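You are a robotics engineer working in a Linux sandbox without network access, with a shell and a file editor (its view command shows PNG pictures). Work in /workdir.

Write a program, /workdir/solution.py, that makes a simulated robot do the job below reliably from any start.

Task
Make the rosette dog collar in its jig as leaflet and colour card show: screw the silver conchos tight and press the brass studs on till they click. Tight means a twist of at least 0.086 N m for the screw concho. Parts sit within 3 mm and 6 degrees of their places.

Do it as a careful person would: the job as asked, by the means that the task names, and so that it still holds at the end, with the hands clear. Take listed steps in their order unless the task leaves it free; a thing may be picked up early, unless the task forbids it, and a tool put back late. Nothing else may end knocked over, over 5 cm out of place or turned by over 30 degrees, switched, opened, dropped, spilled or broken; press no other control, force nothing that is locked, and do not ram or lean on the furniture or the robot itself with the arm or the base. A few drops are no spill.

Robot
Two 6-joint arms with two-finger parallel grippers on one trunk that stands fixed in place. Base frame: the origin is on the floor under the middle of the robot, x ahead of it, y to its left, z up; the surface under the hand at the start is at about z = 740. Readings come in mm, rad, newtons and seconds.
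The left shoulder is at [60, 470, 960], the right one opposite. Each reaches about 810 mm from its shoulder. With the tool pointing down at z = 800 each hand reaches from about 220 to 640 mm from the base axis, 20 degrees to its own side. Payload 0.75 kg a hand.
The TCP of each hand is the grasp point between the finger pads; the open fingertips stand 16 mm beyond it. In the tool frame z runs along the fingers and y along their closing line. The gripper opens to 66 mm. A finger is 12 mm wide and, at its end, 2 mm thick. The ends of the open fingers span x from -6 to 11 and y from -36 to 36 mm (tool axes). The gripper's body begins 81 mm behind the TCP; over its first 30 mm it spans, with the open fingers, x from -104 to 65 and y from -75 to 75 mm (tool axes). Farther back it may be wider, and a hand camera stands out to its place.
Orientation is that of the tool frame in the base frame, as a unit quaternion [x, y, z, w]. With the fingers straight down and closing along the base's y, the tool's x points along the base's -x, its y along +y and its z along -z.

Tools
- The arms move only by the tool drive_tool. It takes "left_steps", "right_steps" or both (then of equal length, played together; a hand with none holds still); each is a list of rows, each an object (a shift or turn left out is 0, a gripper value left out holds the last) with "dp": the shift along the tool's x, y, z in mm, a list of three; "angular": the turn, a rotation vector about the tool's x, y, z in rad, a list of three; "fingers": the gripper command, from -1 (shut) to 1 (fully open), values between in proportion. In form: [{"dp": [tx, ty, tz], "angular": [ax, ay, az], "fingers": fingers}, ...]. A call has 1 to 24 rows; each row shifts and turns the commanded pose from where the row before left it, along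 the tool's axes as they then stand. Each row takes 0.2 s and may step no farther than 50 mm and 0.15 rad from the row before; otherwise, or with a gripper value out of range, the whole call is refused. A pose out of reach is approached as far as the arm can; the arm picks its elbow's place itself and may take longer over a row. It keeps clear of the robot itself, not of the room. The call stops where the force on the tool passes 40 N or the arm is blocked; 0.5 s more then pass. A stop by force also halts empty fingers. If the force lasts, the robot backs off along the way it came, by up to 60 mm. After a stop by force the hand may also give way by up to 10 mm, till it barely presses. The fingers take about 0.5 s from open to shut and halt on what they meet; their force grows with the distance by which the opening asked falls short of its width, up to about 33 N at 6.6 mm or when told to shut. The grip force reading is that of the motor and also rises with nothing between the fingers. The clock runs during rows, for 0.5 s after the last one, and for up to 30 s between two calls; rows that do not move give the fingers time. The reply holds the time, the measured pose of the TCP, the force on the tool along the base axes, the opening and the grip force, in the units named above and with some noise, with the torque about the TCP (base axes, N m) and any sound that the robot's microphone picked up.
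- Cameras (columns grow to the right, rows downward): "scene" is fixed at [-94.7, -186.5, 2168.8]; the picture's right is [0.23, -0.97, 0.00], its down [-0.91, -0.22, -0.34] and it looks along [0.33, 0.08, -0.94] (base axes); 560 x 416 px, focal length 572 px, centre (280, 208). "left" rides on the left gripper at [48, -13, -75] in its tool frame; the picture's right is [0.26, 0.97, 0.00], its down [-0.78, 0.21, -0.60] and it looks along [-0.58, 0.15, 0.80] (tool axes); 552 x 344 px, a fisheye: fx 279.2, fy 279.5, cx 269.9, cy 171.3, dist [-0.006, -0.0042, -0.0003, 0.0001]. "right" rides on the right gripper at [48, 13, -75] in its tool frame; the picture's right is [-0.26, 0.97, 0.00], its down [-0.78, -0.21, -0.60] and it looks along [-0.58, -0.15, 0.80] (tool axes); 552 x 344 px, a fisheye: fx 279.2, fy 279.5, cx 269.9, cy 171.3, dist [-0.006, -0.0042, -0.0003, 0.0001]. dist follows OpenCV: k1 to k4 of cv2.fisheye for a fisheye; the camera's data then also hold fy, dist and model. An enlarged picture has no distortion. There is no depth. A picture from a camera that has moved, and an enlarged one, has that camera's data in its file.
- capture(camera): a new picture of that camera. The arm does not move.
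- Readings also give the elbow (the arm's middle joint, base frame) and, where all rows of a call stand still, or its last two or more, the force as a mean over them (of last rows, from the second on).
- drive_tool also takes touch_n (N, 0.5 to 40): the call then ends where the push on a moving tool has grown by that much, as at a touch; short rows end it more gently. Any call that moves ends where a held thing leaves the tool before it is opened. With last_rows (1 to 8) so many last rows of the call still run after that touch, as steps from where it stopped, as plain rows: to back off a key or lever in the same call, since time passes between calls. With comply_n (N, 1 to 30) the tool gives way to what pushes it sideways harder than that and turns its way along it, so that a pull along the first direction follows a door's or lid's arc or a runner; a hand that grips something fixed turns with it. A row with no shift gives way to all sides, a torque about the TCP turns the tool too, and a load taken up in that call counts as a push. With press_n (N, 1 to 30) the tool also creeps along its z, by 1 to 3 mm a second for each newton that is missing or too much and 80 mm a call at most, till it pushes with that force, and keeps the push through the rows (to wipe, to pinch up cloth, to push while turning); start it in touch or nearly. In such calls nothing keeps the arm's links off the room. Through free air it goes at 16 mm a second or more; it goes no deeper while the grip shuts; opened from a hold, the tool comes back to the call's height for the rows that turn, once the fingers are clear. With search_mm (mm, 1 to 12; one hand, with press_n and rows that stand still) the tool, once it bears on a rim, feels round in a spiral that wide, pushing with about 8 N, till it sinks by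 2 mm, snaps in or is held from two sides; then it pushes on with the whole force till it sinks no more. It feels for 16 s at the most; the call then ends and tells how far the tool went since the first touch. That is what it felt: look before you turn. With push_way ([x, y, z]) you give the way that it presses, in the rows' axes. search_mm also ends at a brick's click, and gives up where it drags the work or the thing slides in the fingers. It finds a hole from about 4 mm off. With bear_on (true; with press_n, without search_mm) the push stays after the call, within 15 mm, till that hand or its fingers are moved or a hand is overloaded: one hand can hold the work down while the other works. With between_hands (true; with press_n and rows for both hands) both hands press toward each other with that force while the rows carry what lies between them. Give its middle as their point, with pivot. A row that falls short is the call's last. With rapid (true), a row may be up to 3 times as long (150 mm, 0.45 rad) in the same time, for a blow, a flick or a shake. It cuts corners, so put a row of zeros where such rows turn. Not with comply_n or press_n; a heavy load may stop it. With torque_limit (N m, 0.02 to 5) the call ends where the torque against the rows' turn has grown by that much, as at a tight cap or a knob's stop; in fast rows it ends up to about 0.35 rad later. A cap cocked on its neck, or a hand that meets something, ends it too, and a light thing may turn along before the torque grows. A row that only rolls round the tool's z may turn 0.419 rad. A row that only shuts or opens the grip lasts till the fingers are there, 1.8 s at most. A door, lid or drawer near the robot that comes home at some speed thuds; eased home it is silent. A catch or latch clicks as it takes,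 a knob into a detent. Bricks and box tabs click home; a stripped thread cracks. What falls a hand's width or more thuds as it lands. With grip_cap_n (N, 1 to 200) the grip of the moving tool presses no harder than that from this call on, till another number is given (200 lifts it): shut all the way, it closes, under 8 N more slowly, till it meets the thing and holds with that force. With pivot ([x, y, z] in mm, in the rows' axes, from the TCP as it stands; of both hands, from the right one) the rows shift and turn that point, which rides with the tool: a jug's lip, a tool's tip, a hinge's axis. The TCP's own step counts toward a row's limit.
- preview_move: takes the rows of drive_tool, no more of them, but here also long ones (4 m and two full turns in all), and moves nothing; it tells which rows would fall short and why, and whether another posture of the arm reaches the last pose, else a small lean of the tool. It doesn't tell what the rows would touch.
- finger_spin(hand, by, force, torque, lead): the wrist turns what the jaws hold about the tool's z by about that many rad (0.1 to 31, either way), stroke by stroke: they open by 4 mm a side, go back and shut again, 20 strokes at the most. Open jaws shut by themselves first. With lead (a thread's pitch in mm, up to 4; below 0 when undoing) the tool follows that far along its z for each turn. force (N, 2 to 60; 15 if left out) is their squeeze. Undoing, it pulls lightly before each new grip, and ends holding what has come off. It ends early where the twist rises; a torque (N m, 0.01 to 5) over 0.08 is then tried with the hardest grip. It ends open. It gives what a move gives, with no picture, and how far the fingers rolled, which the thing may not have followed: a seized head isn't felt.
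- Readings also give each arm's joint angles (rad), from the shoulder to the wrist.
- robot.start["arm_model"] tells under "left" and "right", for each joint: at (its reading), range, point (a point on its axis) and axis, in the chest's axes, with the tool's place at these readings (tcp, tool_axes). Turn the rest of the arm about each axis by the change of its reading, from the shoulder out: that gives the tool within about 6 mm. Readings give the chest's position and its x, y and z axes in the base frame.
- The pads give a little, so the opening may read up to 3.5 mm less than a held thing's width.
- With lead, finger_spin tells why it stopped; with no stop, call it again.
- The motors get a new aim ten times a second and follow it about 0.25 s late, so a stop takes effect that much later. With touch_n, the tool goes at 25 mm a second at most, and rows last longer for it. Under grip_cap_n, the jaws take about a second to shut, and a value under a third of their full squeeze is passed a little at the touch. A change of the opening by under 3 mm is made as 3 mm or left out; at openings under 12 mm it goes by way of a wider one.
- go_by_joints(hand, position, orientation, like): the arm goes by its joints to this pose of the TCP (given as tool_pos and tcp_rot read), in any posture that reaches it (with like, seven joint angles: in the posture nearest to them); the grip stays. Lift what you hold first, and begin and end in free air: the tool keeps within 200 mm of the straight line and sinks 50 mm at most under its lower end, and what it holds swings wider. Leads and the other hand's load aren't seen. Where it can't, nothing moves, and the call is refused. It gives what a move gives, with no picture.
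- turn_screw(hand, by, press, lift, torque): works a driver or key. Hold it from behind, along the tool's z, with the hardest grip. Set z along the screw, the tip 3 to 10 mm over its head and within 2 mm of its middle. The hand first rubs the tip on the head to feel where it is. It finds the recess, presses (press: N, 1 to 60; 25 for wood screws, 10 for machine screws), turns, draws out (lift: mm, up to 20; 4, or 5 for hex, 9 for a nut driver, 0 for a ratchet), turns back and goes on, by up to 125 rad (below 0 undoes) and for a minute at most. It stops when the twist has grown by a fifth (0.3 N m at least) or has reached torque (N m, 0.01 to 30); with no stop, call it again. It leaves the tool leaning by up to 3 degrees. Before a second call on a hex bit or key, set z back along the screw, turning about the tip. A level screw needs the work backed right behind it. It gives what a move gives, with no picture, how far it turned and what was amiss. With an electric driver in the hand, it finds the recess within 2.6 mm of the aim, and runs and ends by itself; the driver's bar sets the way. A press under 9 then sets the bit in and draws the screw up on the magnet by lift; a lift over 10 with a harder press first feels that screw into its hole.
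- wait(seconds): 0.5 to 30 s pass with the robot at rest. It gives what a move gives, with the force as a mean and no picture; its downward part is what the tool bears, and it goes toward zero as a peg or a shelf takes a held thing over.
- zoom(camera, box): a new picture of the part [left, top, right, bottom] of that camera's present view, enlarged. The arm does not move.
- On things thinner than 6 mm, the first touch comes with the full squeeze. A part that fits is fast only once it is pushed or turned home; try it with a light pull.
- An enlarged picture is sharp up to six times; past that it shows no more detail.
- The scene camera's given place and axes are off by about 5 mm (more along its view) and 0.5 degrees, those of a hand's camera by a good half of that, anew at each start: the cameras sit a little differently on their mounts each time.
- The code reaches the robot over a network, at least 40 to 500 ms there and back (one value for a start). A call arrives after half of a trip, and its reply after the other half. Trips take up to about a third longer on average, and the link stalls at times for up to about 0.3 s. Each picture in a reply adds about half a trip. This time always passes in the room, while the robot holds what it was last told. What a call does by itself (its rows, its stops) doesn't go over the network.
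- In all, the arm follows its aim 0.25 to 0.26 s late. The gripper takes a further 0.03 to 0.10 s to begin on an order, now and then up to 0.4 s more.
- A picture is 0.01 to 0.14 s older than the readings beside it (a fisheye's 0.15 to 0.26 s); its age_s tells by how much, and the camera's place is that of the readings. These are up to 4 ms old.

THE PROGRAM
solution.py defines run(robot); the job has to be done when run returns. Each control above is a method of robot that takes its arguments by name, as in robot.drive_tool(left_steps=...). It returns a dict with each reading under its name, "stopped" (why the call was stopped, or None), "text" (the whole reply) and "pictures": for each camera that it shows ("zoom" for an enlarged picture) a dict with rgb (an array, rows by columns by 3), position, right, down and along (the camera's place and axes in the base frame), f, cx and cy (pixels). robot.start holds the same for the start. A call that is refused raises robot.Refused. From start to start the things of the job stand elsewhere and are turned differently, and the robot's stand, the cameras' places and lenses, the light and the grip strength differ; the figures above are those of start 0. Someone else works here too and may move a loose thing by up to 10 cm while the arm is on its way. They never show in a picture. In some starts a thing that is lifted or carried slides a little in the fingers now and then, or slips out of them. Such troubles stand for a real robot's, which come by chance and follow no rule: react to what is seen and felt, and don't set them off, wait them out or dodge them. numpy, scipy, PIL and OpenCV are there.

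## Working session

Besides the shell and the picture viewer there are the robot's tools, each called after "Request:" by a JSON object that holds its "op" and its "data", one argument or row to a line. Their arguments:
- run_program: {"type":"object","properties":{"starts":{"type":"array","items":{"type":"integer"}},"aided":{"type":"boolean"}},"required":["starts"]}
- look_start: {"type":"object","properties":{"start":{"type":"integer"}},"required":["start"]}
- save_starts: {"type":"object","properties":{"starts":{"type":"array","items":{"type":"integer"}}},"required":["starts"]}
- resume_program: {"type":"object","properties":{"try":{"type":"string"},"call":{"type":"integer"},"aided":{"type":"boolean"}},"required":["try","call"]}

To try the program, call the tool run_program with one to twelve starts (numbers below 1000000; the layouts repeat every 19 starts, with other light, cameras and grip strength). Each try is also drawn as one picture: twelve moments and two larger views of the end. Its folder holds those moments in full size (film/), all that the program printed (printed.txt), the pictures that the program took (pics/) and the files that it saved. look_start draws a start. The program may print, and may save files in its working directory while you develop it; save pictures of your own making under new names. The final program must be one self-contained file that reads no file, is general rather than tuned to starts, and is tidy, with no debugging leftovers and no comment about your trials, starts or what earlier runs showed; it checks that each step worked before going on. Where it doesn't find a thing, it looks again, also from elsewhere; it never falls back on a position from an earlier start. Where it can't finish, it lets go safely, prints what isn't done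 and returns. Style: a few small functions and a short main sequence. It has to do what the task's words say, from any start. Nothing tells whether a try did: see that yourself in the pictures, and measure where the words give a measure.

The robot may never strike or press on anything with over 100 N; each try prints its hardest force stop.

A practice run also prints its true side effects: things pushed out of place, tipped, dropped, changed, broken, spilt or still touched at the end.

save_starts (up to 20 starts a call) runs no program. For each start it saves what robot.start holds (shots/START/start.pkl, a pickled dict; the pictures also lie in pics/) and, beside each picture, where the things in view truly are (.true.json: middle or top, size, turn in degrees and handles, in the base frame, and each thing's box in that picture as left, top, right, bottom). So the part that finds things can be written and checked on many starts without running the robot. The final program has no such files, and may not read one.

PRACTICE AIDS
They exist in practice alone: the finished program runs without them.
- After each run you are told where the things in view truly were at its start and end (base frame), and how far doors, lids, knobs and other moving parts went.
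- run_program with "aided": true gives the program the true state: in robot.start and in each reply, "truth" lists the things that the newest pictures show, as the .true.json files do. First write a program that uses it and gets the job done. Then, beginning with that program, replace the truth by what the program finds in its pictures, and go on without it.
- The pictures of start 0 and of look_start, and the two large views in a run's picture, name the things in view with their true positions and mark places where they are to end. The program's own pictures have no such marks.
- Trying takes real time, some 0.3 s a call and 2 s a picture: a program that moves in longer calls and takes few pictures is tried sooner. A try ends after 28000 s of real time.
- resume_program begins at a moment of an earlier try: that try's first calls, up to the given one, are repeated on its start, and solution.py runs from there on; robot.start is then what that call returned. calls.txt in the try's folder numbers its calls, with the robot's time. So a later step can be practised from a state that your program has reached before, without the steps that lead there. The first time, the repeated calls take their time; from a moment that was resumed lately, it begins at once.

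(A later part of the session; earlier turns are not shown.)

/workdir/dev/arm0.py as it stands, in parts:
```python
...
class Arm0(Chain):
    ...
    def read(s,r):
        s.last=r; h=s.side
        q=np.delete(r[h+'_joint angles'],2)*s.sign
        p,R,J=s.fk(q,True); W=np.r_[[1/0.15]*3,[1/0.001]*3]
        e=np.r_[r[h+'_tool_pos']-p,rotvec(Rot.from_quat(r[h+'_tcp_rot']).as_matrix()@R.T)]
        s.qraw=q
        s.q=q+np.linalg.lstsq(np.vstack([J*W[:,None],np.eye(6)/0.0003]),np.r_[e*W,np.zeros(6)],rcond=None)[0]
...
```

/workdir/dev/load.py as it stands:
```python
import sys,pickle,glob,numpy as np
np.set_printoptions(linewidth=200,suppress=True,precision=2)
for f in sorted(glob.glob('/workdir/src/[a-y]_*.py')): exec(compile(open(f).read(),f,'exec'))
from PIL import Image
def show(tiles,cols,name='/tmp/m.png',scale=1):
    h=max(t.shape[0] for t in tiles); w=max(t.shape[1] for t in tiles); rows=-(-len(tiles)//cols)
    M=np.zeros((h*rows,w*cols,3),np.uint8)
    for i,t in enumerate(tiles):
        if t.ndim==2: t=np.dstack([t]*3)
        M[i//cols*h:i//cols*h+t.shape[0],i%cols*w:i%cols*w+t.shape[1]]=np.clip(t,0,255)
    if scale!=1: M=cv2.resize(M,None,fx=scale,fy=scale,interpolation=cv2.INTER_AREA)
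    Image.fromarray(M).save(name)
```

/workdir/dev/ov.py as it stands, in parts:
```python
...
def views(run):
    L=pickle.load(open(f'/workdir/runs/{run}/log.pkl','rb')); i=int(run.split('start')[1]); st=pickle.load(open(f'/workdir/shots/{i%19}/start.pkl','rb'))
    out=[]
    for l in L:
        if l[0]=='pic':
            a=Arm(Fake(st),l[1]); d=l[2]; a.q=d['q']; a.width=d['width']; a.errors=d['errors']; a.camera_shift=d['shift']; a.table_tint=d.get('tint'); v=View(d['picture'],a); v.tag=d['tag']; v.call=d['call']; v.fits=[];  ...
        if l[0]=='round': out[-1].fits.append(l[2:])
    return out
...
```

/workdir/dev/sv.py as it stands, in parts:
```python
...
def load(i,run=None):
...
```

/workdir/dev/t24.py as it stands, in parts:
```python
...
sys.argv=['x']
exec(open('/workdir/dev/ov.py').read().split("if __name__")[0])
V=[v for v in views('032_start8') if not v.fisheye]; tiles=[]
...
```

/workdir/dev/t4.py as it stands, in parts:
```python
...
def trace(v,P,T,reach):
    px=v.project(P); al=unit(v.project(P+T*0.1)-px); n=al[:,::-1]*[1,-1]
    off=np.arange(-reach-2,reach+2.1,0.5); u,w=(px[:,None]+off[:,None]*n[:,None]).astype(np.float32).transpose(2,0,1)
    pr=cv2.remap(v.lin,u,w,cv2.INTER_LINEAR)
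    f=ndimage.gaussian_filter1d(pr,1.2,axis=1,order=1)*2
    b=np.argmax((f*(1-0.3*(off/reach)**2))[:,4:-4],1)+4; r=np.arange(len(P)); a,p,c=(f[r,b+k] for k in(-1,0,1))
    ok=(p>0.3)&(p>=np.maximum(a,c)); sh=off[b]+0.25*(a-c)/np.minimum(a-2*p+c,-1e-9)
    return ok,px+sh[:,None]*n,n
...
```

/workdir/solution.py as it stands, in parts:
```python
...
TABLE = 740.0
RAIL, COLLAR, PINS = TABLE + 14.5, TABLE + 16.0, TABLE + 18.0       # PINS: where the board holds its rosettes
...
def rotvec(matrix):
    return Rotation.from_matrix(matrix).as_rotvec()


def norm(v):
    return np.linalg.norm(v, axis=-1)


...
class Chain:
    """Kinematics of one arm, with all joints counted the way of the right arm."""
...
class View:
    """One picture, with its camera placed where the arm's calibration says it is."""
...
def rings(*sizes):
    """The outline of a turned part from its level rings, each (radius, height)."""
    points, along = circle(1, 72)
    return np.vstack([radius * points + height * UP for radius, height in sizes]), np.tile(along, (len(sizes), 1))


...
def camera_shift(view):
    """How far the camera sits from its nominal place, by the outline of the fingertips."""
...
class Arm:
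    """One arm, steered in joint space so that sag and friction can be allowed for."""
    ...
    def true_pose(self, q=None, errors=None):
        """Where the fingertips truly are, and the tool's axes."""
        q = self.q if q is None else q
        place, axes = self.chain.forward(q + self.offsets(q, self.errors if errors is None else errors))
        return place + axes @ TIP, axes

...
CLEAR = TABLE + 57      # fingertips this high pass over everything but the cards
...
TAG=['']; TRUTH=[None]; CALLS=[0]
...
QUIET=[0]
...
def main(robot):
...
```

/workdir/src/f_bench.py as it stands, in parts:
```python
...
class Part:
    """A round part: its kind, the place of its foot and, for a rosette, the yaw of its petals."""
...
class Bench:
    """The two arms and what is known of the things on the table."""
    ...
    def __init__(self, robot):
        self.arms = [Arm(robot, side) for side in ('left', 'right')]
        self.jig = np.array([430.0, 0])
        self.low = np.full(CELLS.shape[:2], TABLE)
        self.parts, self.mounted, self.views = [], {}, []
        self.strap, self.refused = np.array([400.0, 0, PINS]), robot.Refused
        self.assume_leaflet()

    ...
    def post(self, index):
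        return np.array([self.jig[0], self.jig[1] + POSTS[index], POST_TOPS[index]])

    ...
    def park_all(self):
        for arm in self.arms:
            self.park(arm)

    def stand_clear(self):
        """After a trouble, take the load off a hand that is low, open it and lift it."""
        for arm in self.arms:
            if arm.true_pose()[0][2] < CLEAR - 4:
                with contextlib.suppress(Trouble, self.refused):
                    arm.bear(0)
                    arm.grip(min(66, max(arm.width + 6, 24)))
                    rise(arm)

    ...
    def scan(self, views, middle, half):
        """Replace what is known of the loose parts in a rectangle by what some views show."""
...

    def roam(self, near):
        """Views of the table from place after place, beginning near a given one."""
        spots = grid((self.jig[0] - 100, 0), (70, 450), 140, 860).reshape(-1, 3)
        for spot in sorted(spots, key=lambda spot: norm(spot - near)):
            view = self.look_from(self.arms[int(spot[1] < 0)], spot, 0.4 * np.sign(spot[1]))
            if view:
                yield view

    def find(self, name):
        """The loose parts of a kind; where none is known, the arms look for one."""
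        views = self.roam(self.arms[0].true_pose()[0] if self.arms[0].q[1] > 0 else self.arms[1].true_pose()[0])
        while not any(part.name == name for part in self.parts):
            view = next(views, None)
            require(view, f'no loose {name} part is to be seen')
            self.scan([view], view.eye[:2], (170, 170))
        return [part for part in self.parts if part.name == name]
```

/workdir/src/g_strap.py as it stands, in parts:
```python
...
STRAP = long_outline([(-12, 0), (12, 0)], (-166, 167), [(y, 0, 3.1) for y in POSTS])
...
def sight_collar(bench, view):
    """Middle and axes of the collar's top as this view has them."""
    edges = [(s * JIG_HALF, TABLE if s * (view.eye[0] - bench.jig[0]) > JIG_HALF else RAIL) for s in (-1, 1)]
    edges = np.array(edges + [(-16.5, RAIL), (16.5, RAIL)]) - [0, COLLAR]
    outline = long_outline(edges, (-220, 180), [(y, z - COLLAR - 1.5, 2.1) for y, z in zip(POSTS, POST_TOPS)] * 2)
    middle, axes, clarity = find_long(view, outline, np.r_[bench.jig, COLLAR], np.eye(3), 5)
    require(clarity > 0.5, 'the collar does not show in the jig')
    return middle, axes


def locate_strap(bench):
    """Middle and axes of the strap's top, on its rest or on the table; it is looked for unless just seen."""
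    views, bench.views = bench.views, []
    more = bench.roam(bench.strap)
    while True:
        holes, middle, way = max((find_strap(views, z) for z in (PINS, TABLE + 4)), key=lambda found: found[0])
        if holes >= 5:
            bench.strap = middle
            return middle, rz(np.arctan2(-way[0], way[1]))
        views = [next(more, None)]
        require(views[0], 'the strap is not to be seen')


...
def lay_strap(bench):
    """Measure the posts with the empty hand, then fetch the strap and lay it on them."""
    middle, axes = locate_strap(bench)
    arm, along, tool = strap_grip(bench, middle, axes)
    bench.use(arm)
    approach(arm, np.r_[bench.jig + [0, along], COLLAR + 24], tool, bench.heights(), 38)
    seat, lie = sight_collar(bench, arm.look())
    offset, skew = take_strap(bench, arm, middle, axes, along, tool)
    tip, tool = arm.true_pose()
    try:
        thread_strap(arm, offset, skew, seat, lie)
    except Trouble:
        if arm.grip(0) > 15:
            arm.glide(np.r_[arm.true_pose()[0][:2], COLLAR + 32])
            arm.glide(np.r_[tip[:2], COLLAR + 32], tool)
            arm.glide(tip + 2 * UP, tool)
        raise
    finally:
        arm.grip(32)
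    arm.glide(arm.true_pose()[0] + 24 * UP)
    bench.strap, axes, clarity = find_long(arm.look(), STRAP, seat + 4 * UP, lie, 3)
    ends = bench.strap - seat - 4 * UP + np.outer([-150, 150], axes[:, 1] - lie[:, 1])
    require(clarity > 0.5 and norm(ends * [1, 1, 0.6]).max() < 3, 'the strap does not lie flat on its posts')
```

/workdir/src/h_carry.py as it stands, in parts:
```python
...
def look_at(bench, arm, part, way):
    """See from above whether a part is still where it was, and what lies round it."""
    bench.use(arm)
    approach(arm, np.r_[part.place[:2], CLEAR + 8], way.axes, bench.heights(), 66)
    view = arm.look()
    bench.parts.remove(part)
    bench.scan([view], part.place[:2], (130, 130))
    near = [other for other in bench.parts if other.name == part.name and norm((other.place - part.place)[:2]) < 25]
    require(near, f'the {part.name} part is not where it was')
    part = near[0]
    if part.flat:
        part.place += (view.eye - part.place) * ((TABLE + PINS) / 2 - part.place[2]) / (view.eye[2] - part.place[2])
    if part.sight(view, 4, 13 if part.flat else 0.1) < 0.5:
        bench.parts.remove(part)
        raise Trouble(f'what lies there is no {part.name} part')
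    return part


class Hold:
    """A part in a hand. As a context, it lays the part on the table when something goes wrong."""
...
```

```bash
cd /workdir; python3 - <<'E'
p='src/f_bench.py'; s=open(p).read()
s=s.replace("self.strap, self.refused = np.array([400.0, 0, PINS]), robot.Refused","self.recent, self.refused = np.array([400.0, 0, TABLE]), robot.Refused")
s=s.replace('''    def roam(self, near):
        """Views of the table from place after place, beginning near a given one."""''','''    def roam(self):
        """Views of the table from place after place, beginning near where something was last handled."""''').replace("norm(spot - near)","norm(spot - self.recent)")
s=s.replace("views = self.roam(self.arms[0].true_pose()[0] if self.arms[0].q[1] > 0 else self.arms[1].true_pose()[0])","views = self.roam()")
s=s.replace('''            if arm.true_pose()[0][2] < CLEAR - 4:
''','''            if arm.true_pose()[0][2] < CLEAR - 4:
''')
open(p,'w').write(s)
p='src/g_strap.py'; s=open(p).read()
s=s.replace("bench.roam(bench.strap)","bench.roam()").replace("bench.strap = middle","bench.recent = middle").replace("bench.strap, axes, clarity","middle, axes, clarity").replace("ends = bench.strap - seat","ends = middle - seat")
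open(p,'w').write(s)
p='src/h_carry.py'; s=open(p).read()
s=s.replace('''    bench.parts.remove(part)
    bench.scan(''','''    bench.parts.remove(part)
    bench.recent = part.place
    bench.scan(''')
open(p,'w').write(s)
E
cat > tools/build.sh <<'E'
#!/bin/bash
cd /workdir; cat src/[a-z]_*.py "$@" > solution.py; python3 -m py_compile solution.py
E
cat > dev/hook.py <<'E'

import pickle, time, builtins
np.set_printoptions(linewidth=200,suppress=True,precision=2)
LOG=[]; TAG=['']; TRUTH=[None]; CALLS=[0]; QUIET=[0]; NOW=[0]; _T=open('trace.txt','w')
def tr(*a): builtins.print(f'#{CALLS[0]}',*a,file=_T,flush=True)
def print(*a): tr('***',*a); builtins.print(f'#{CALLS[0]}',*a)
_View=View.__init__
def _init(s,picture,arm):
    _View(s,picture,arm); pic=dict(picture); pic['rgb']=cv2.imencode('.jpg',picture['rgb'],[cv2.IMWRITE_JPEG_QUALITY,95,cv2.IMWRITE_JPEG_SAMPLING_FACTOR,cv2.IMWRITE_JPEG_SAMPLING_FACTOR_444])[1]
    LOG.append(('pic',arm.side,dict(picture=pic,q=s.q,width=s.width,errors=arm.errors.copy(),shift=arm.camera_shift.copy(),tint=arm.table_tint,tag=TAG[0],truth=TRUTH[0],call=CALLS[0])))
View.__init__=_init
_play=Arm.play
def _pl(s,aims,*a,**k):
    try: _play(s,aims,*a,**k)
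    finally: LOG.append(('play',s.side,dict(aim=s.aim.copy(),q=s.q.copy(),tip=s.true_pose()[0],force=s.reply[s.side+'_force'],torque=s.reply[s.side+'_wrist_torque'],call=CALLS[0],tag=TAG[0],width=s.width,errors=s.errors,bias=s.bias.copy())))
Arm.play=_pl
_fp=find_post
def find_post(view,guess):
    r=_fp(view,guess); tr('post',r[1],'d',r[1]-guess,'c %.2f'%r[0]); LOG.append(('round',CALLS[0],guess,rings((0.95,0),(2.1,-1.5)),0,r)); return r
_sight=Part.sight
def _si(s,view,*a):
    g=s.place; c=_sight(s,view,*a)
    tr('sight',s.name,'fish' if view.fisheye else 'zoom',s.place,'d',s.place-g,'yaw %.1f c %.2f'%(np.degrees(s.yaw),c)); LOG.append(('round',CALLS[0],g,s.kind.outline,s.yaw,(c,s.place))); return c
Part.sight=_si
def _long(f):
    def g(view,o,m,ax,*a,**k):
        r=f(view,o,m,ax,*a,**k); tr('long','strap' if o is STRAP else 'jig',r[0],'d',r[0]-m,np.degrees(rotvec(r[1]@ax.T)),'c %.2f'%r[2]); return r
    return g
find_long=_long(find_long)
_settle=Arm.settle
def _se(s,place,axes,*a,**k):
    c=CALLS[0]
    try: _settle(s,place,axes,*a,**k)
    finally: p,R=s.true_pose(); tr('settle',s.side,CALLS[0]-c,'calls',p-place,'%.1f deg q2 %.2f'%(np.degrees(norm(rotvec(R@axes.T))),s.q[2]))
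Arm.settle=_se
_descend=Arm.descend
def _de(s,z,*a,**k):
    p0=s.true_pose()[0]; r=_descend(s,z,*a,**k); tr('descend by %.1f'%(p0[2]-z),s.true_pose()[0]-np.r_[p0[:2],z]); return r
Arm.descend=_de
_rub=Arm.rub
def _ru(s,m,r,f): _rub(s,m,r,f); tr('RUB',r,s.true_pose()[0]-m)
Arm.rub=_ru
_thread=thread
def thread(arm,tip,*a):
    try: _thread(arm,tip,*a)
    finally: tr('thread end',arm.true_pose()[0]-tip)
_vp=view_post
def view_post(b,arm,i,way):
    v,t=_vp(b,arm,i,way); tr('level',i,arm.side,'h %.0f l %.0f'%(np.degrees(way.heading),np.degrees(way.lean)),t-b.post(i)); return v,t
_hc=has_caught
def has_caught(h,r): c=_hc(h,r); tr('caught',c); return c
_bear=Arm.bear
def _be(s,f):
    _bear(s,f)
    if f: tr('bear',f,s.true_pose()[0],s.reply[s.side+'_force'])
Arm.bear=_be
_ld=Hold.lay_down
def _l(s,spot,way): tr('LAY DOWN',s.part.name,spot); _ld(s,spot,way)
Hold.lay_down=_l
class Spy:
    def __init__(s,r): s.r=r; s.start=r.start; s.Refused=r.Refused; TRUTH[0]=r.start.get('truth')
    def __getattr__(s,n):
        def f(**k):
            r=getattr(s.r,n)(**k); CALLS[0]+=1; NOW[0]=r.get('t',NOW[0])
            if r.get('truth'): TRUTH[0]=r['truth']
            if n not in('capture','zoom'):
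                ex=[l[:200] for l in r['text'].split('\n') if not l.startswith(('t:','left','right','chest','stop'))or 'reach' in l or 'short' in l]
                if r['stopped'] or ex: tr('!!',(r['stopped'] or '')[:150],ex)
            return r
        return f
def save(): pickle.dump(LOG,open('log.pkl','wb'))
def truth(name,near=None):
    T=[t for t in TRUTH[0] or [] if name in t['name']]
    if near is None: return T
    t=min(T,key=lambda t:norm(np.array(t['centre'][:2])-near[:2])); return t['centre'],t['yaw'],t['tilt']
def checkpoint(B,name=None):
    pk=lambda p:(p.name,p.place,p.score,p.yaw)
    st=dict(calls=CALLS[0],name=name,bench={k:v for k,v in vars(B).items() if k not in('arms','parts','mounted','views','refused')},parts=[pk(p) for p in B.parts],mounted={k:pk(p) for k,p in B.mounted.items()},
            arms=[{k:v for k,v in vars(a).items() if k not in('robot','chain','lens')}|dict(chain_=vars(a.chain),lens_={k:v for k,v in vars(a.lens).items() if k!='arm'}) for a in B.arms])
    import gzip; pickle.dump(st,gzip.open(f'state{CALLS[0]}.pkl','wb',1))
def restore(robot,path):
    import gzip; st=pickle.load(gzip.open(path,'rb')); CALLS[0]=st['calls']; B=Bench.__new__(Bench); vars(B).update(st['bench']); B.arms=[]; B.views=[]; B.refused=robot.Refused
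    def mk(d): p=Part(*d[:3]); p.yaw=d[3]; return p
    B.parts=[mk(d) for d in st['parts']]; B.mounted={k:mk(d) for k,d in st['mounted'].items()}
    for d in st['arms']:
        a=Arm.__new__(Arm); a.chain=Chain.__new__(Chain); vars(a.chain).update(d.pop('chain_')); a.lens=View.__new__(View); vars(a.lens).update(d.pop('lens_')); a.lens.arm=a; vars(a).update(d); a.robot=robot; B.arms.append(a)
    return B,st['name']
_attempt=attempt
def attempt(bench,title,*a):
    TAG[0]=title; tr('=====',title,'t %.0f cpu %.0f'%(NOW[0],time.process_time())); checkpoint(bench,title)
    try: return _attempt(bench,title,*a)
    finally: save()
def resume(robot,path,only=None):
    B,name=restore(robot,path); left=STEPS[[s[0] for s in STEPS].index(name):][:only]
    while left and attempt(B,*left[0]): left.pop(0)
    B.park_all()
_run=run
def run(robot):
    robot=Spy(robot)
    try: globals().get('main',_run)(robot)
    finally: save(); print('t %.0f cpu %.0f'%(NOW[0],time.process_time()))
E
python3 - <<'E'
p='/workdir/dev/ov.py'; s=open(p).read()
s=s.replace("d=l[2]; a.q","d=l[2]; d['picture']['rgb']=d['picture']['rgb'] if d['picture']['rgb'].ndim==3 else cv2.imdecode(d['picture']['rgb'],1); a.q")
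open(p,'w').write(s)
E
tools/build.sh dev/hook.py; python3 -m pyflakes solution.py 2>&1 | head
```

```text
python3.13: No module named pyflakes
```

Request:
{"op": "run_program", "data": {
  "starts": [8,11,21],
  "aided": true
}}

```text
start 8: the program ran to its end; ended at 1420 s after 691 calls; force stops 0; side effects: none; picture: runs/037_start8/film.png
truly, at the start (base frame, mm): face strap middle [518.0, -7.0, 756.0], turned -89.0 degrees; large leather rosette middle [498.0, 324.0, 760.0], turned -86.0 degrees; large leather rosette middle [503.0, 266.0, 760.0], turned -86.0 degrees; large leather rosette middle [494.0, 382.0, 760.0], turned -86.0 degrees; small leather rosette middle [443.0, 262.0, 760.0], turned -86.0 degrees; small leather rosette middle [434.0, 377.0, 760.0], turned -86.0 degrees; small leather rosette middle [438.0, 319.0, 760.0], turned -86.0 degrees; screw concho middle [532.0, -299.0, 745.0], turned -35.0 degrees; screw concho middle [452.0, -113.0, 745.0], turned 28.0 degrees; screw concho middle [412.0, -196.0, 745.0], turned 39.0 degrees; brass stud middle [385.0, -58.0, 746.0], turned 134.0 degrees; brass stud middle [440.0, 92.0, 746.0], turned 132.0 degrees; brass stud middle [670.0, -139.0, 746.0], turned 78.0 degrees; brass stud middle [479.0, -274.0, 746.0], turned 138.0 degrees; brass stud middle [412.0, 137.0, 746.0], turned -52.0 degrees; brass stud middle [468.0, 55.0, 746.0], turned -8.0 degrees
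truly, at the end (base frame, mm): face strap middle [587.0, 20.0, 758.0], turned -90.0 degrees; large leather rosette middle [587.0, 105.0, 762.0], turned -151.0 degrees; large leather rosette middle [588.0, 20.0, 762.0], turned -62.0 degrees; large leather rosette middle [588.0, -65.0, 762.0], turned -125.0 degrees; small leather rosette middle [587.0, 105.0, 767.0], turned -151.0 degrees; small leather rosette middle [588.0, 20.0, 767.0], turned 174.0 degrees; small leather rosette middle [587.0, -66.0, 767.0], turned -125.0 degrees; screw concho middle [587.0, 105.0, 774.0], turned -27.0 degrees; screw concho middle [587.0, 20.0, 779.0], turned 10.0 degrees; screw concho middle [398.0, 6.0, 745.0], turned 31.0 degrees; brass stud middle [385.0, -58.0, 746.0], turned 134.0 degrees; brass stud middle [440.0, 92.0, 746.0], turned 132.0 degrees; brass stud middle [670.0, -139.0, 746.0], turned 78.0 degrees; brass stud middle [479.0, -274.0, 746.0], turned 138.0 degrees; brass stud middle [412.0, 137.0, 746.0], turned -52.0 degrees; brass stud middle [468.0, 55.0, 746.0], turned -8.0 degrees
#334 concho on post 3: the concho part has moved
#339 concho on post 3: the concho part is not where it was
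#633 concho on post 5: the concho part does not sit on post 5
#662 concho on post 5: post 5 does not show
#671 concho on post 5: post 5 does not show
#679 concho on post 5: post 5 does not show
#684 concho on post 5: post 5 does not show
#689 concho on post 5: post 5 does not show
#691 Not done: concho on post 5, concho on post 7, stud on post 1, stud on post 2, stud on post 4, stud on post 6, stud on post 8, stud on post 9
#691 t 1420 cpu 159

start 11: the program ran to its end; ended at 1417 s after 524 calls; force stops 0; side effects: none; picture: runs/037_start11/film.png
truly, at the start (base frame, mm): face strap middle [407.0, 3.0, 756.0], turned -95.0 degrees; large leather rosette middle [379.0, 335.0, 760.0], turned -96.0 degrees; large leather rosette middle [373.0, 277.0, 760.0], turned -96.0 degrees; large leather rosette middle [385.0, 392.0, 760.0], turned -96.0 degrees; small leather rosette middle [314.0, 283.0, 760.0], turned -96.0 degrees; small leather rosette middle [325.0, 398.0, 760.0], turned -96.0 degrees; small leather rosette middle [319.0, 340.0, 760.0], turned -96.0 degrees; screw concho middle [423.0, -400.0, 745.0], turned -110.0 degrees; screw concho middle [343.0, -340.0, 745.0], turned 154.0 degrees; screw concho middle [341.0, -84.0, 745.0], turned -14.0 degrees; brass stud middle [384.0, 222.0, 746.0], turned -2.0 degrees; brass stud middle [440.0, -278.0, 746.0], turned 100.0 degrees; brass stud middle [330.0, 113.0, 746.0], turned -107.0 degrees; brass stud middle [303.0, -2.0, 746.0], turned 62.0 degrees; brass stud middle [415.0, -238.0, 746.0], turned -72.0 degrees; brass stud middle [291.0, 172.0, 746.0], turned 61.0 degrees
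truly, at the end (base frame, mm): face strap middle [487.0, 20.0, 758.0], turned -90.0 degrees; large leather rosette middle [487.0, 106.0, 762.0], turned -150.0 degrees; large leather rosette middle [486.0, 20.0, 762.0], turned -60.0 degrees; large leather rosette middle [486.0, -65.0, 762.0], turned 155.0 degrees; small leather rosette middle [487.0, 106.0, 767.0], turned -64.0 degrees; small leather rosette middle [486.0, 20.0, 767.0], turned -176.0 degrees; small leather rosette middle [486.0, -65.0, 767.0], turned 121.0 degrees; screw concho middle [487.0, 20.0, 779.0], turned -33.0 degrees; screw concho middle [343.0, -340.0, 745.0], turned 154.0 degrees; screw concho middle [487.0, 105.0, 774.0], turned 32.0 degrees; brass stud middle [440.0, -278.0, 746.0], turned 100.0 degrees; brass stud middle [303.0, -2.0, 746.0], turned 62.0 degrees; brass stud middle [415.0, -238.0, 746.0], turned -72.0 degrees; brass stud middle [291.0, 172.0, 746.0], turned 61.0 degrees; letter h slug middle [452.0, -630.0, 751.0], turned -90.0 degrees; letter n slug middle [382.0, -630.0, 751.0], turned -90.0 degrees
#149 large purple rosette: the purple part is not where it was
#155 large purple rosette: the purple part is not where it was
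#160 large purple rosette: the purple part is not where it was
#166 large purple rosette: the purple part is not where it was
#474 concho on post 5: the concho part does not sit on post 5
#486 concho on post 5: post 5 does not show
#493 concho on post 5: post 5 does not show
#503 concho on post 5: post 5 does not show
#510 concho on post 5: post 5 does not show
#520 concho on post 5: post 5 does not show
#524 Not done: concho on post 5, concho on post 7, stud on post 1, stud on post 2, stud on post 4, stud on post 6, stud on post 8, stud on post 9
#524 t 1417 cpu 126

start 21: the program ran to its end; ended at 870 s after 328 calls; force stops 0; side effects: none; picture: runs/037_start21/film.png
truly, at the start (base frame, mm): face strap middle [507.0, 35.0, 756.0], turned -87.0 degrees; large leather rosette middle [489.0, 305.0, 760.0], turned -92.0 degrees; large leather rosette middle [488.0, 247.0, 760.0], turned -92.0 degrees; large leather rosette middle [491.0, 363.0, 760.0], turned -92.0 degrees; small leather rosette middle [428.0, 249.0, 760.0], turned -92.0 degrees; small leather rosette middle [431.0, 365.0, 760.0], turned -92.0 degrees; small leather rosette middle [429.0, 307.0, 760.0], turned -92.0 degrees; screw concho middle [412.0, -36.0, 745.0], turned -126.0 degrees; screw concho middle [428.0, -282.0, 745.0], turned 111.0 degrees; screw concho middle [596.0, -427.0, 745.0], turned 110.0 degrees; brass stud middle [430.0, 45.0, 746.0], turned 66.0 degrees; brass stud middle [610.0, 303.0, 746.0], turned -113.0 degrees; brass stud middle [451.0, 177.0, 746.0], turned 142.0 degrees; brass stud middle [529.0, -201.0, 746.0], turned 125.0 degrees; brass stud middle [606.0, -277.0, 746.0], turned 8.0 degrees; brass stud middle [494.0, -177.0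, 746.0], turned 156.0 degrees
truly, at the end (base frame, mm): face strap middle [587.0, 21.0, 758.0], turned -90.0 degrees; large leather rosette middle [587.0, 105.0, 762.0], turned -151.0 degrees; large leather rosette middle [598.0, 13.0, 768.0], turned -173.0 degrees; large leather rosette middle [491.0, 363.0, 760.0], turned -91.0 degrees; small leather rosette middle [429.0, 248.0, 760.0], turned -91.0 degrees; small leather rosette middle [431.0, 365.0, 760.0], turned -91.0 degrees; small leather rosette middle [430.0, 307.0, 760.0], turned -91.0 degrees; screw concho middle [412.0, -36.0, 745.0], turned -126.0 degrees; screw concho middle [428.0, -282.0, 745.0], turned 111.0 degrees; screw concho middle [596.0, -427.0, 745.0], turned 110.0 degrees; brass stud middle [430.0, 45.0, 746.0], turned 66.0 degrees; brass stud middle [610.0, 303.0, 746.0], turned -113.0 degrees; brass stud middle [451.0, 177.0, 746.0], turned 142.0 degrees; brass stud middle [529.0, -201.0, 746.0], turned 125.0 degrees; brass stud middle [606.0, -277.0, 746.0], turned 8.0 degrees; brass stud middle [494.0, -177.0, 746.0], turned 156.0 degrees
#151 large red rosette: the red part does not sit on post 5
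#188 large red rosette: no loose red part is to be seen
#223 large red rosette: no loose red part is to be seen
#257 large red rosette: no loose red part is to be seen
#291 large red rosette: no loose red part is to be seen
#327 large red rosette: no loose red part is to be seen
#328 Not done: large red rosette, large purple rosette, small yellow rosette, small white rosette, small orange rosette, concho on post 3, concho on post 5, concho on post 7, stud on post 1, stud on post 2, stud on post 4, stud on post 6, stud on post 8, stud on post 9
#328 t 870 cpu 102
```

```bash
cd /workdir; ls runs | tail -4; sed -n '/===== face/,/===== concho on post 3/p' runs/037_start21/trace.txt | cut -c1-170 | head -75
```

```text
036_start8
037_start11
037_start21
037_start8
#52 ===== face strap t 156 cpu 35
#57 long jig [589.99  22.86 755.19] d [-0.99 -0.31 -0.81] [-0.06  0.   -0.08] c 0.77
#61 long strap [511.28  36.29 756.66] d [-0.18  0.17 -1.34] [-0.27 -0.02 -0.46] c 0.91
#63 long strap [511.    36.61 756.33] d [-0.28  0.32 -0.32] [ 0.11  0.01 -0.05] c 0.91
#67 settle left 3 calls [-0.87  0.68  0.84] 0.4 deg q2 1.44
#68 descend by 3.8 [ 0.25 -1.28  0.47]
#71 long strap [511.57  35.98 787.97] d [ 0.04 -0.79  0.72] [-0.85 -0.05  0.25] c 0.80
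#73 long strap [591.32  21.91 786.58] d [ 0.47  0.09 -0.31] [ 0.86 -0.   -0.  ] c 0.76
#75 long strap [589.86  23.03 779.41] d [ 0.09  0.01 -0.97] [ 0.11 -0.    0.1 ] c 0.84
#78 settle left 3 calls [ 0.16  0.2  -1.31] 0.3 deg q2 0.77
#79 descend by 5.7 [ 1.85 -2.01  3.11]
#80 RUB 1.2 [ -1.77   1.68 -10.04]
#81 descend by -5.5 [-0.69  0.18 -4.39]
#81 thread end [-2.46  1.86 -8.89]
#82 descend by 5.5 [ 1.17 -0.45  0.25]
#85 long strap [588.84  24.01 758.74] d [-1.15  1.15 -0.46] [-0.    0.    0.14] c 0.85
#85 ===== large teal rosette t 248 cpu 42
#90 sight teal fish [493.48 305.64 753.59] d [-1.04  0.45  4.59] yaw 0.0 c 0.92
#93 level 2 left h -3 l 35 [-2.57  0.01 -1.46]
#93 post [588.91 107.38 771.94] d [ 0.5 -0.8  0. ] c 0.90
#95 sight teal fish [493.39 305.69 753.45] d [ 0.16 -0.26  4.45] yaw 0.0 c 0.90
#98 sight teal zoom [493.47 305.05 756.16] d [ 0.08 -0.64  2.71] yaw -2.3 c 0.97
#100 settle left 2 calls [-0.67  0.49 -0.28] 0.2 deg q2 1.66
#101 descend by 2.7 [ 0.42  0.12 -0.8 ]
#107 sight teal zoom [589.43 107.35 780.36] d [-0.17 -0.19 -0.35] yaw -62.3 c 0.85
#111 settle left 4 calls [1.12 0.19 0.08] 0.2 deg q2 1.13
#112 descend by 7.1 [ 1.33 -1.55  1.76]
#112 thread end [ 2.46 -1.36 -2.74]
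#113 descend by 8.2 [ 4.97 -0.83 11.84]
#117 sight teal zoom [589.8  104.56 759.55] d [ 0.89 -2.82  1.01] yaw 0.0 c 0.87
#117 sight teal zoom [589.8  104.56 759.55] d [0. 0. 0.] yaw 0.0 c 0.87
#117 ===== large red rosette t 308 cpu 46
#120 sight red fish [490.86 247.72 753.87] d [-0.21  0.05  4.87] yaw 0.0 c 0.89
#123 level 4 left h -30 l 35 [-1.29  0.    0.34]
#123 post [589.19  20.87 773.74] d [-0.5 -2.3  0. ] c 0.77
#126 sight red fish [491.46 247.75 753.12] d [-0.17 -0.43  4.12] yaw 0.0 c 0.89
#129 sight red zoom [491.26 247.34 755.87] d [-0.2  -0.41  2.75] yaw -2.3 c 0.95
#130 settle left 1 calls [-0.17 -0.61 -0.84] 0.2 deg q2 1.44
#131 descend by 2.2 [ 0.59 -0.4   0.44]
#137 sight red zoom [589.6   21.65 780.04] d [-0.22 -0.4  -0.38] yaw -89.6 c 0.82
#141 settle left 4 calls [-0.07  0.62 -0.8 ] 0.2 deg q2 0.86
#142 descend by 6.2 [ 0.46 -0.38  3.58]
#143 RUB 1.2 [-0.68  2.   -8.92]
#144 descend by -4.4 [-1.64  1.39  2.7 ]
#145 RUB 2.2 [ 1.28 -0.45  3.53]
#146 descend by 8.0 [-0.17 -0.47  1.92]
#146 thread end [ 1.11 -0.92 -2.58]
#147 descend by 8.3 [ 2.11 -1.35  8.44]
#151 sight red zoom [589.1   23.69 759.09] d [-0.1   2.82 -1.26] yaw 20.0 c 0.20
#151 sight red zoom [589.16  23.5  757.75] d [ 0.07 -0.19 -1.33] yaw 22.3 c 0.21
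#151 *** large red rosette: the red part does not sit on post 5
#188 *** large red rosette: no loose red part is to be seen
#223 *** large red rosette: no loose red part is to be seen
#257 *** large red rosette: no loose red part is to be seen
#291 *** large red rosette: no loose red part is to be seen
#327 *** large red rosette: no loose red part is to be seen
#327 ===== clearing the hands t 864 cpu 102
#328 *** Not done: large red rosette, large purple rosette, small yellow rosette, small white rosette, small orange rosette, concho on post 3, concho on post 5, concho on
#328 *** t 870 cpu 102
```

```bash
cd /workdir; sed -n '/===== concho on post 5/,$p' runs/037_start11/trace.txt | cut -c1-170 | head -42; echo; sed -n '/===== concho on post 5/,$p' runs/037_start8/trace.txt | cut -c1-170 | head -40
```

```text
#429 ===== concho on post 5 t 1165 cpu 108
#435 sight concho fish [ 426.22 -401.3   739.89] d [-0.86 -0.05 -0.11] yaw 3.7 c 0.68
#438 level 4 right h 30 l 35 [ 1.   -0.05  5.12]
#438 post [489.29  18.43 778.52] d [-1.3 -2.1  0. ] c 0.91
#440 sight concho fish [ 425.98 -401.3   739.95] d [-0.25 -0.   -0.05] yaw 3.7 c 0.71
#443 sight concho zoom [ 425.68 -401.53  736.37] d [-0.3  -0.23 -3.58] yaw 2.0 c 0.81
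#446 settle right 3 calls [-0.71 -0.25  0.18] 0.4 deg q2 2.00
#447 descend by 3.2 [1.34 0.81 1.08]
#453 sight concho zoom [486.85  17.93 788.08] d [-2.4  -0.95  0.15] yaw 105.7 c 0.60
#454 settle right 1 calls [-0.33 -0.01 -0.53] 0.4 deg q2 1.16
#455 descend by 4.0 [ 0.69  0.83 -0.31]
#457 sight concho zoom [489.52  17.97 771.11] d [0.3  0.66 0.33] yaw 18.8 c 0.48
#458 caught True
#458 thread end [-0.51 -1.12 -8.12]
#467 level 4 left h -108 l 35 [ 1.96 -0.    0.25]
#467 sight concho zoom [490.76  19.62 770.97] d [-0.79 -0.95 -0.19] yaw 11.2 c 0.46
#467 sight concho zoom [490.59  19.54 773.12] d [-0.17 -0.08  2.16] yaw 11.2 c 0.60
#471 settle left 3 calls [1.56 0.47 0.18] 0.2 deg q2 0.83
#472 sight concho zoom [489.51  19.63 773.03] d [-1.07  0.09 -0.09] yaw 11.2 c 0.72
#472 sight concho zoom [489.52  19.63 773.02] d [ 0.01 -0.   -0.01] yaw 13.0 c 0.75
#474 sight concho zoom [488.86  20.26 776.34] d [-0.67  0.63  3.32] yaw 11.2 c 0.39
#474 sight concho zoom [489.37  20.63 778.61] d [0.51 0.37 2.27] yaw 13.0 c 0.41
#474 *** concho on post 5: the concho part does not sit on post 5
#482 sight concho fish [ 346.22 -340.71  739.96] d [-0.86  0.54 -0.04] yaw 18.8 c 0.60
#486 level 4 right h 30 l 35 [-0.23 -0.04  3.08]
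#486 post [492.86  27.44 776.48] d [3.5 6.9 0. ] c 0.36
#486 *** concho on post 5: post 5 does not show
#489 sight concho fish [ 346.43 -340.62  739.86] d [-1.04  0.09 -0.14] yaw 18.8 c 0.58
#493 level 4 right h 30 l 35 [-2.05 -0.06  3.49]
#493 post [493.03  27.21 776.89] d [5.5 6.7 0. ] c 0.32
#493 *** concho on post 5: post 5 does not show
#499 sight concho fish [ 346.49 -340.62  740.05] d [0.06 0.   0.05] yaw 18.8 c 0.56
#503 level 4 right h 30 l 35 [-1.87 -0.05  3.63]
#503 post [493.11  27.23 777.03] d [5.4 6.7 0. ] c 0.35
#503 *** concho on post 5: post 5 does not show
#506 sight concho fish [ 346.27 -340.65  739.97] d [-0.22 -0.04 -0.03] yaw 18.8 c 0.59
#510 level 4 right h 30 l 35 [-0.99 -0.1   6.13]
#510 post [493.1   26.98 779.53] d [4.5 6.5 0. ] c 0.40
#510 *** concho on post 5: post 5 does not show
#516 sight concho fish [ 346.59 -340.69  739.87] d [-0.94 -0.04 -0.13] yaw 18.8 c 0.59
#520 level 4 right h 30 l 35 [ 2.85 -0.07  4.89]
#520 post [493.13  27.   778.29] d [0.7 6.5 0. ] c 0.35

#601 ===== concho on post 5 t 1240 cpu 143
#604 sight concho fish [ 453.34 -116.13  740.04] d [-0.35 -0.24  0.04] yaw 3.7 c 0.63
#607 level 4 left h -54 l 42 [-1.9  -0.   -0.43]
#607 post [588.75  17.02 772.97] d [ 0.8 -2.1  0. ] c 0.94
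#609 sight concho fish [ 453.73 -115.56  740.13] d [-0.86  0.57  0.13] yaw 7.5 c 0.65
#612 sight concho zoom [ 453.15 -115.8   740.3 ] d [-0.58 -0.24  0.17] yaw 5.8 c 0.77
#614 settle left 2 calls [ 0.53 -0.47 -0.22] 0.3 deg q2 0.90
#615 descend by 2.8 [ 0.29 -1.33  1.17]
#621 sight concho zoom [589.28  14.69 784.53] d [-0.14 -0.86 -0.14] yaw 17.8 c 0.62
#623 settle left 2 calls [0.2  0.64 0.23] 0.3 deg q2 0.96
#624 descend by 4.7 [ 0.31 -1.03  0.92]
#626 sight concho zoom [589.52  17.05 771.7 ] d [-0.54  1.08  0.26] yaw 18.8 c 0.41
#627 caught True
#627 thread end [ 0.32 -2.57 -0.96]
#633 level 4 left h -75 l 42 [-1.3   0.   -0.38]
#633 sight concho zoom [587.45  15.73 776.72] d [-1.11 -3.4   6.2 ] yaw 3.7 c 0.20
#633 sight concho zoom [587.55  15.79 777.94] d [0.11 0.06 1.21] yaw 3.7 c 0.20
#633 *** concho on post 5: the concho part does not sit on post 5
#639 sight concho fish [ 418.52 -198.3   739.93] d [ 0.18  0.33 -0.07] yaw 15.0 c 0.64
#642 sight concho zoom [ 418.64 -198.73  739.56] d [ 0.12 -0.42 -0.37] yaw 16.7 c 0.76
#645 settle right 3 calls [-0.59 -0.26 -0.41] 0.2 deg q2 1.70
#646 descend by 2.6 [-0.52 -0.06  0.43]
#647 LAY DOWN concho [399.85   0.   740.  ]
#651 descend by 8.9 [1.14 1.99 2.47]
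#659 sight concho fish [400.92   3.93 740.09] d [0.15 0.62 0.09] yaw 7.5 c 0.63
#662 level 4 left h -54 l 42 [-1.29 -0.01 -1.05]
#662 post [581.16  23.62 772.35] d [-7.4  4.5  0. ] c 0.32
#662 *** concho on post 5: post 5 does not show
#668 sight concho fish [400.62   3.92 739.88] d [-0.3  -0.02 -0.12] yaw 7.5 c 0.63
#671 level 4 left h -54 l 42 [-1.28 -0.   -0.02]
#671 post [581.18  22.83 773.38] d [-7.4  3.7  0. ] c 0.33
#671 *** concho on post 5: post 5 does not show
#676 sight concho fish [400.23   4.52 740.15] d [-0.39  0.6   0.15] yaw 7.5 c 0.64
#679 level 4 left h -54 l 42 [-1.33 -0.   -0.29]
#679 post [595.92  25.62 773.11] d [7.4 6.5 0. ] c 0.33
#679 *** concho on post 5: post 5 does not show
#681 sight concho fish [400.61   4.17 739.98] d [-0.87  0.9  -0.02] yaw 7.5 c 0.66
#684 level 4 left h -54 l 42 [-1.08  0.    0.15]
#684 post [596.17  25.23 773.55] d [7.4 6.1 0. ] c 0.32
#684 *** concho on post 5: post 5 does not show
```

```bash
cd /workdir; cat > dev/pl.py <<'E'
import pickle,numpy as np,sys
np.set_printoptions(linewidth=200,suppress=True,precision=1)
L=pickle.load(open(f'/workdir/runs/{sys.argv[1]}/log.pkl','rb'))
R=[tuple(map(int,a.split('-'))) for a in sys.argv[2:]]
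last={}
for l in L:
    if l[0]=='play':
        p=l[2]; o=last.get(l[1],p); last[l[1]]=p
        if any(a<=p['call']<=b for a,b in R): print(p['call'],l[1][0],'daim',1000*(p['aim']-o['aim']),'dq',1000*(p['q']-o['q']),'lead',1000*(p['aim']-p['q'])[:3],'bias',1000*p['bias'][1:3],'tip',p['tip'],'F',np.array(p['force']).round(),'w',p['width'])
E
python3 dev/pl.py 037_start21 108-116 138-150 | tr -s ' '; python3 dev/ov.py 037_start11 438,453,457,467,472,474,486 400; cp /tmp/m.png /tmp/m1.png;  python3 dev/ov.py 037_start8 607,621,626,633,662 400; python3 -c "
from PIL import Image
a=Image.open('/tmp/m1.png');b=Image.open('/tmp/m.png');m=Image.new('RGB',(a.width,a.height+b.height));m.paste(a,(0,0));m.paste(b,(0,a.height));m.save('/tmp/m.png')"
```

```text
108 l daim [ 4.5 7.9 -9.6 1. -6.4 -2.2] dq [ -0. 4.6 15.4 13.9 -13.9 -19.1] lead [ 0. 13.3 -18.7] bias [5.3 5.8] tip [588.1 109.4 772.2] F [-10. 9. 4.] w 36.1
109 l daim [ -0.2 5.1 -13.5 -8.8 8.1 10.1] dq [-0.5 1.4 -6.9 -4.9 5.5 7.1] lead [ 0.3 17. -25.2] bias [10.4 -7.6] tip [588.5 108.6 773.2] F [-10. 9. 4.] w 36.1
110 l daim [ 0.1 3.4 -7. -4.4 3.5 4.2] dq [ -1.5 2.5 -10.4 -11.9 8.7 17. ] lead [ 1.9 17.9 -21.9] bias [ 13.8 -14.7] tip [588.2 106.9 774.1] F [-12. 10. 3.] w 36.1
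111 l daim [ 1. 2.1 -1.3 2.4 -1.4 -5.6] dq [ 2. 7.4 -10.2 5. 3.6 -6.8] lead [ 0.8 12.5 -13. ] bias [ 15.9 -16. ] tip [590.6 107.7 773.1] F [-11. 10. 4.] w 36.1
112 l daim [ -0. 18.2 -3.6 12.3 -6.4 -14.1] dq [ 0.5 13.6 -5.9 6.6 -13.7 -8.4] lead [ 0.4 17. -10.7] bias [ 13.8 -11.8] tip [591.9 106.2 767.8] F [-16. 14. 8.] w 36.1
113 l daim [ 0. 13.3 -8.3 9.1 -15.8 -10.2] dq [ 3.3 5.4 -20.3 0.7 4.8 -3.7] lead [-2.9 24.9 1.3] bias [ 13.8 -11.8] tip [596.9 105.4 771.5] F [-16. 13. 14.] w 36.1
114 l daim [0. 0. 0. 0. 0. 0.] dq [ 0.4 0. -0.3 -0.3 -2.2 0. ] lead [-3.3 24.9 1.6] bias [ 13.8 -11.8] tip [597.2 105.1 771.7] F [-14. 13. 13.] w 36.1
115 l daim [0. 0. 0. 0. 0. 0.] dq [-1.7 19.5 -1.7 5.1 -3.3 -8.7] lead [-1.6 5.4 3.3] bias [ 13.8 -11.8] tip [594.9 105.9 760.3] F [-10. 9. 5.] w 46.2
116 l daim [ -5.7 -94.3 34.1 -21.6 36.4 17.9] dq [ -5.2 -57.8 35.5 -18.8 23.4 14.1] lead [ -2. -31.1 1.9] bias [ 13.8 -11.8] tip [589.1 106.8 781.8] F [11. -9. -6.] w 46.2
138 l daim [ 3.8 6.8 -9.2 -2.6 -1.5 2.6] dq [ -0.4 -0.9 17.1 3.4 -19.8 -1.6] lead [ -0.9 8.3 -10.6] bias [ 1.6 11.8] tip [588.1 22.7 775.6] F [-13. 13. 2.] w 36.3
139 l daim [-0.4 4.2 -9.3 -1.1 6.5 1.4] dq [-2.7 3.7 -7.2 0.1 4.1 -6.8] lead [ 1.4 8.9 -12.7] bias [5.8 2.5] tip [587.5 21. 775.5] F [-14. 14. 4.] w 36.3
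140 l daim [ 1.1 2.4 -5.8 -1.2 4.5 5.4] dq [ 0.7 20.2 -39.2 -6.5 20.7 15.4] lead [ 1.9 -8.9 20.6] bias [ 8.2 -3.4] tip [590.2 19. 774.7] F [-16. 14. 3.] w 36.3
141 l daim [ 1. -12.4 22.6 3.4 -10. -4.6] dq [ 1.5 -15.8 30.9 6.3 -13.3 -4.3] lead [ 1.3 -5.5 12.2] bias [-4.2 19.2] tip [588.8 22.2 774.9] F [-10. 8. 3.] w 36.3
142 l daim [ 0. 14.3 1.5 7.6 -14.5 -6.8] dq [ 0.7 0. 13.9 3.9 -25. -0.6] lead [ 0.7 8.8 -0.2] bias [-4.3 18.2] tip [589.2 21.8 772.3] F [ 3. -3. 3.] w 36.3
143 l daim [ 0.4 5.8 3.3 -5.3 -4.8 0. ] dq [ 0.4 11.9 0.1 3. -1.9 -9.2] lead [0.6 2.7 3. ] bias [-4.3 18.2] tip [588.2 23.6 764.3] F [ 4. -3. 3.] w 36.3
144 l daim [ 0. -53.1 23.1 3.2 0.8 0.4] dq [ 0.2 -26.3 29.7 0.6 -7.2 -1.6] lead [ 0.5 -24.1 -3.6] bias [-4.3 18.2] tip [586.5 25. 771.4] F [ 16. -14. -4.] w 36.3
145 l daim [ -2.3 5.7 3.4 2.3 -32.6 0. ] dq [ 0.7 -1.9 -3.4 -0.7 -22.2 5. ] lead [ -2.6 -16.5 3.2] bias [-4.3 18.2] tip [590.1 21.1 776.7] F [ 4. -4. -2.] w 36.3
146 l daim [ 0. 29.1 9.8 8.2 -22.5 -8.4] dq [ 0. 8.7 6.6 2.9 -20.8 -4.5] lead [-2.6 3.9 6.5] bias [-4.3 18.2] tip [590. 20.7 770.6] F [-7. 6. 3.] w 36.3
147 l daim [ 0. 6.8 3.9 3.5 -22.7 -4.8] dq [ -0.5 0.7 7.2 16.7 -25.9 -14.8] lead [-2.2 10. 3.2] bias [-4.3 18.2] tip [592.1 19.3 770.8] F [-10. 9. 7.] w 36.3
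148 l daim [0. 0. 0. 0. 0. 0.] dq [-0. 1.2 -1.9 0.2 0.1 0. ] lead [-2.1 8.8 5.1] bias [-4.3 18.2] tip [592.3 19.1 770.7] F [-9. 9. 6.] w 36.3
149 l daim [0. 0. 0. 0. 0. 0.] dq [ 0.1 8.5 -0.4 -0.2 0.9 -0.2] lead [-2.2 0.3 5.4] bias [-4.3 18.2] tip [591.1 20.3 764.8] F [-11. 9. 4.] w 46.2
150 l daim [ -0.9 -92.3 39. -0.1 19.7 3.3] dq [ -0.6 -44.7 21.4 -8.3 21.2 5.6] lead [ -2.5 -47.2 23. ] bias [-4.3 18.2] tip [589.7 21. 784.4] F [ 15. -14. -7.] w 46.2
7
5
```

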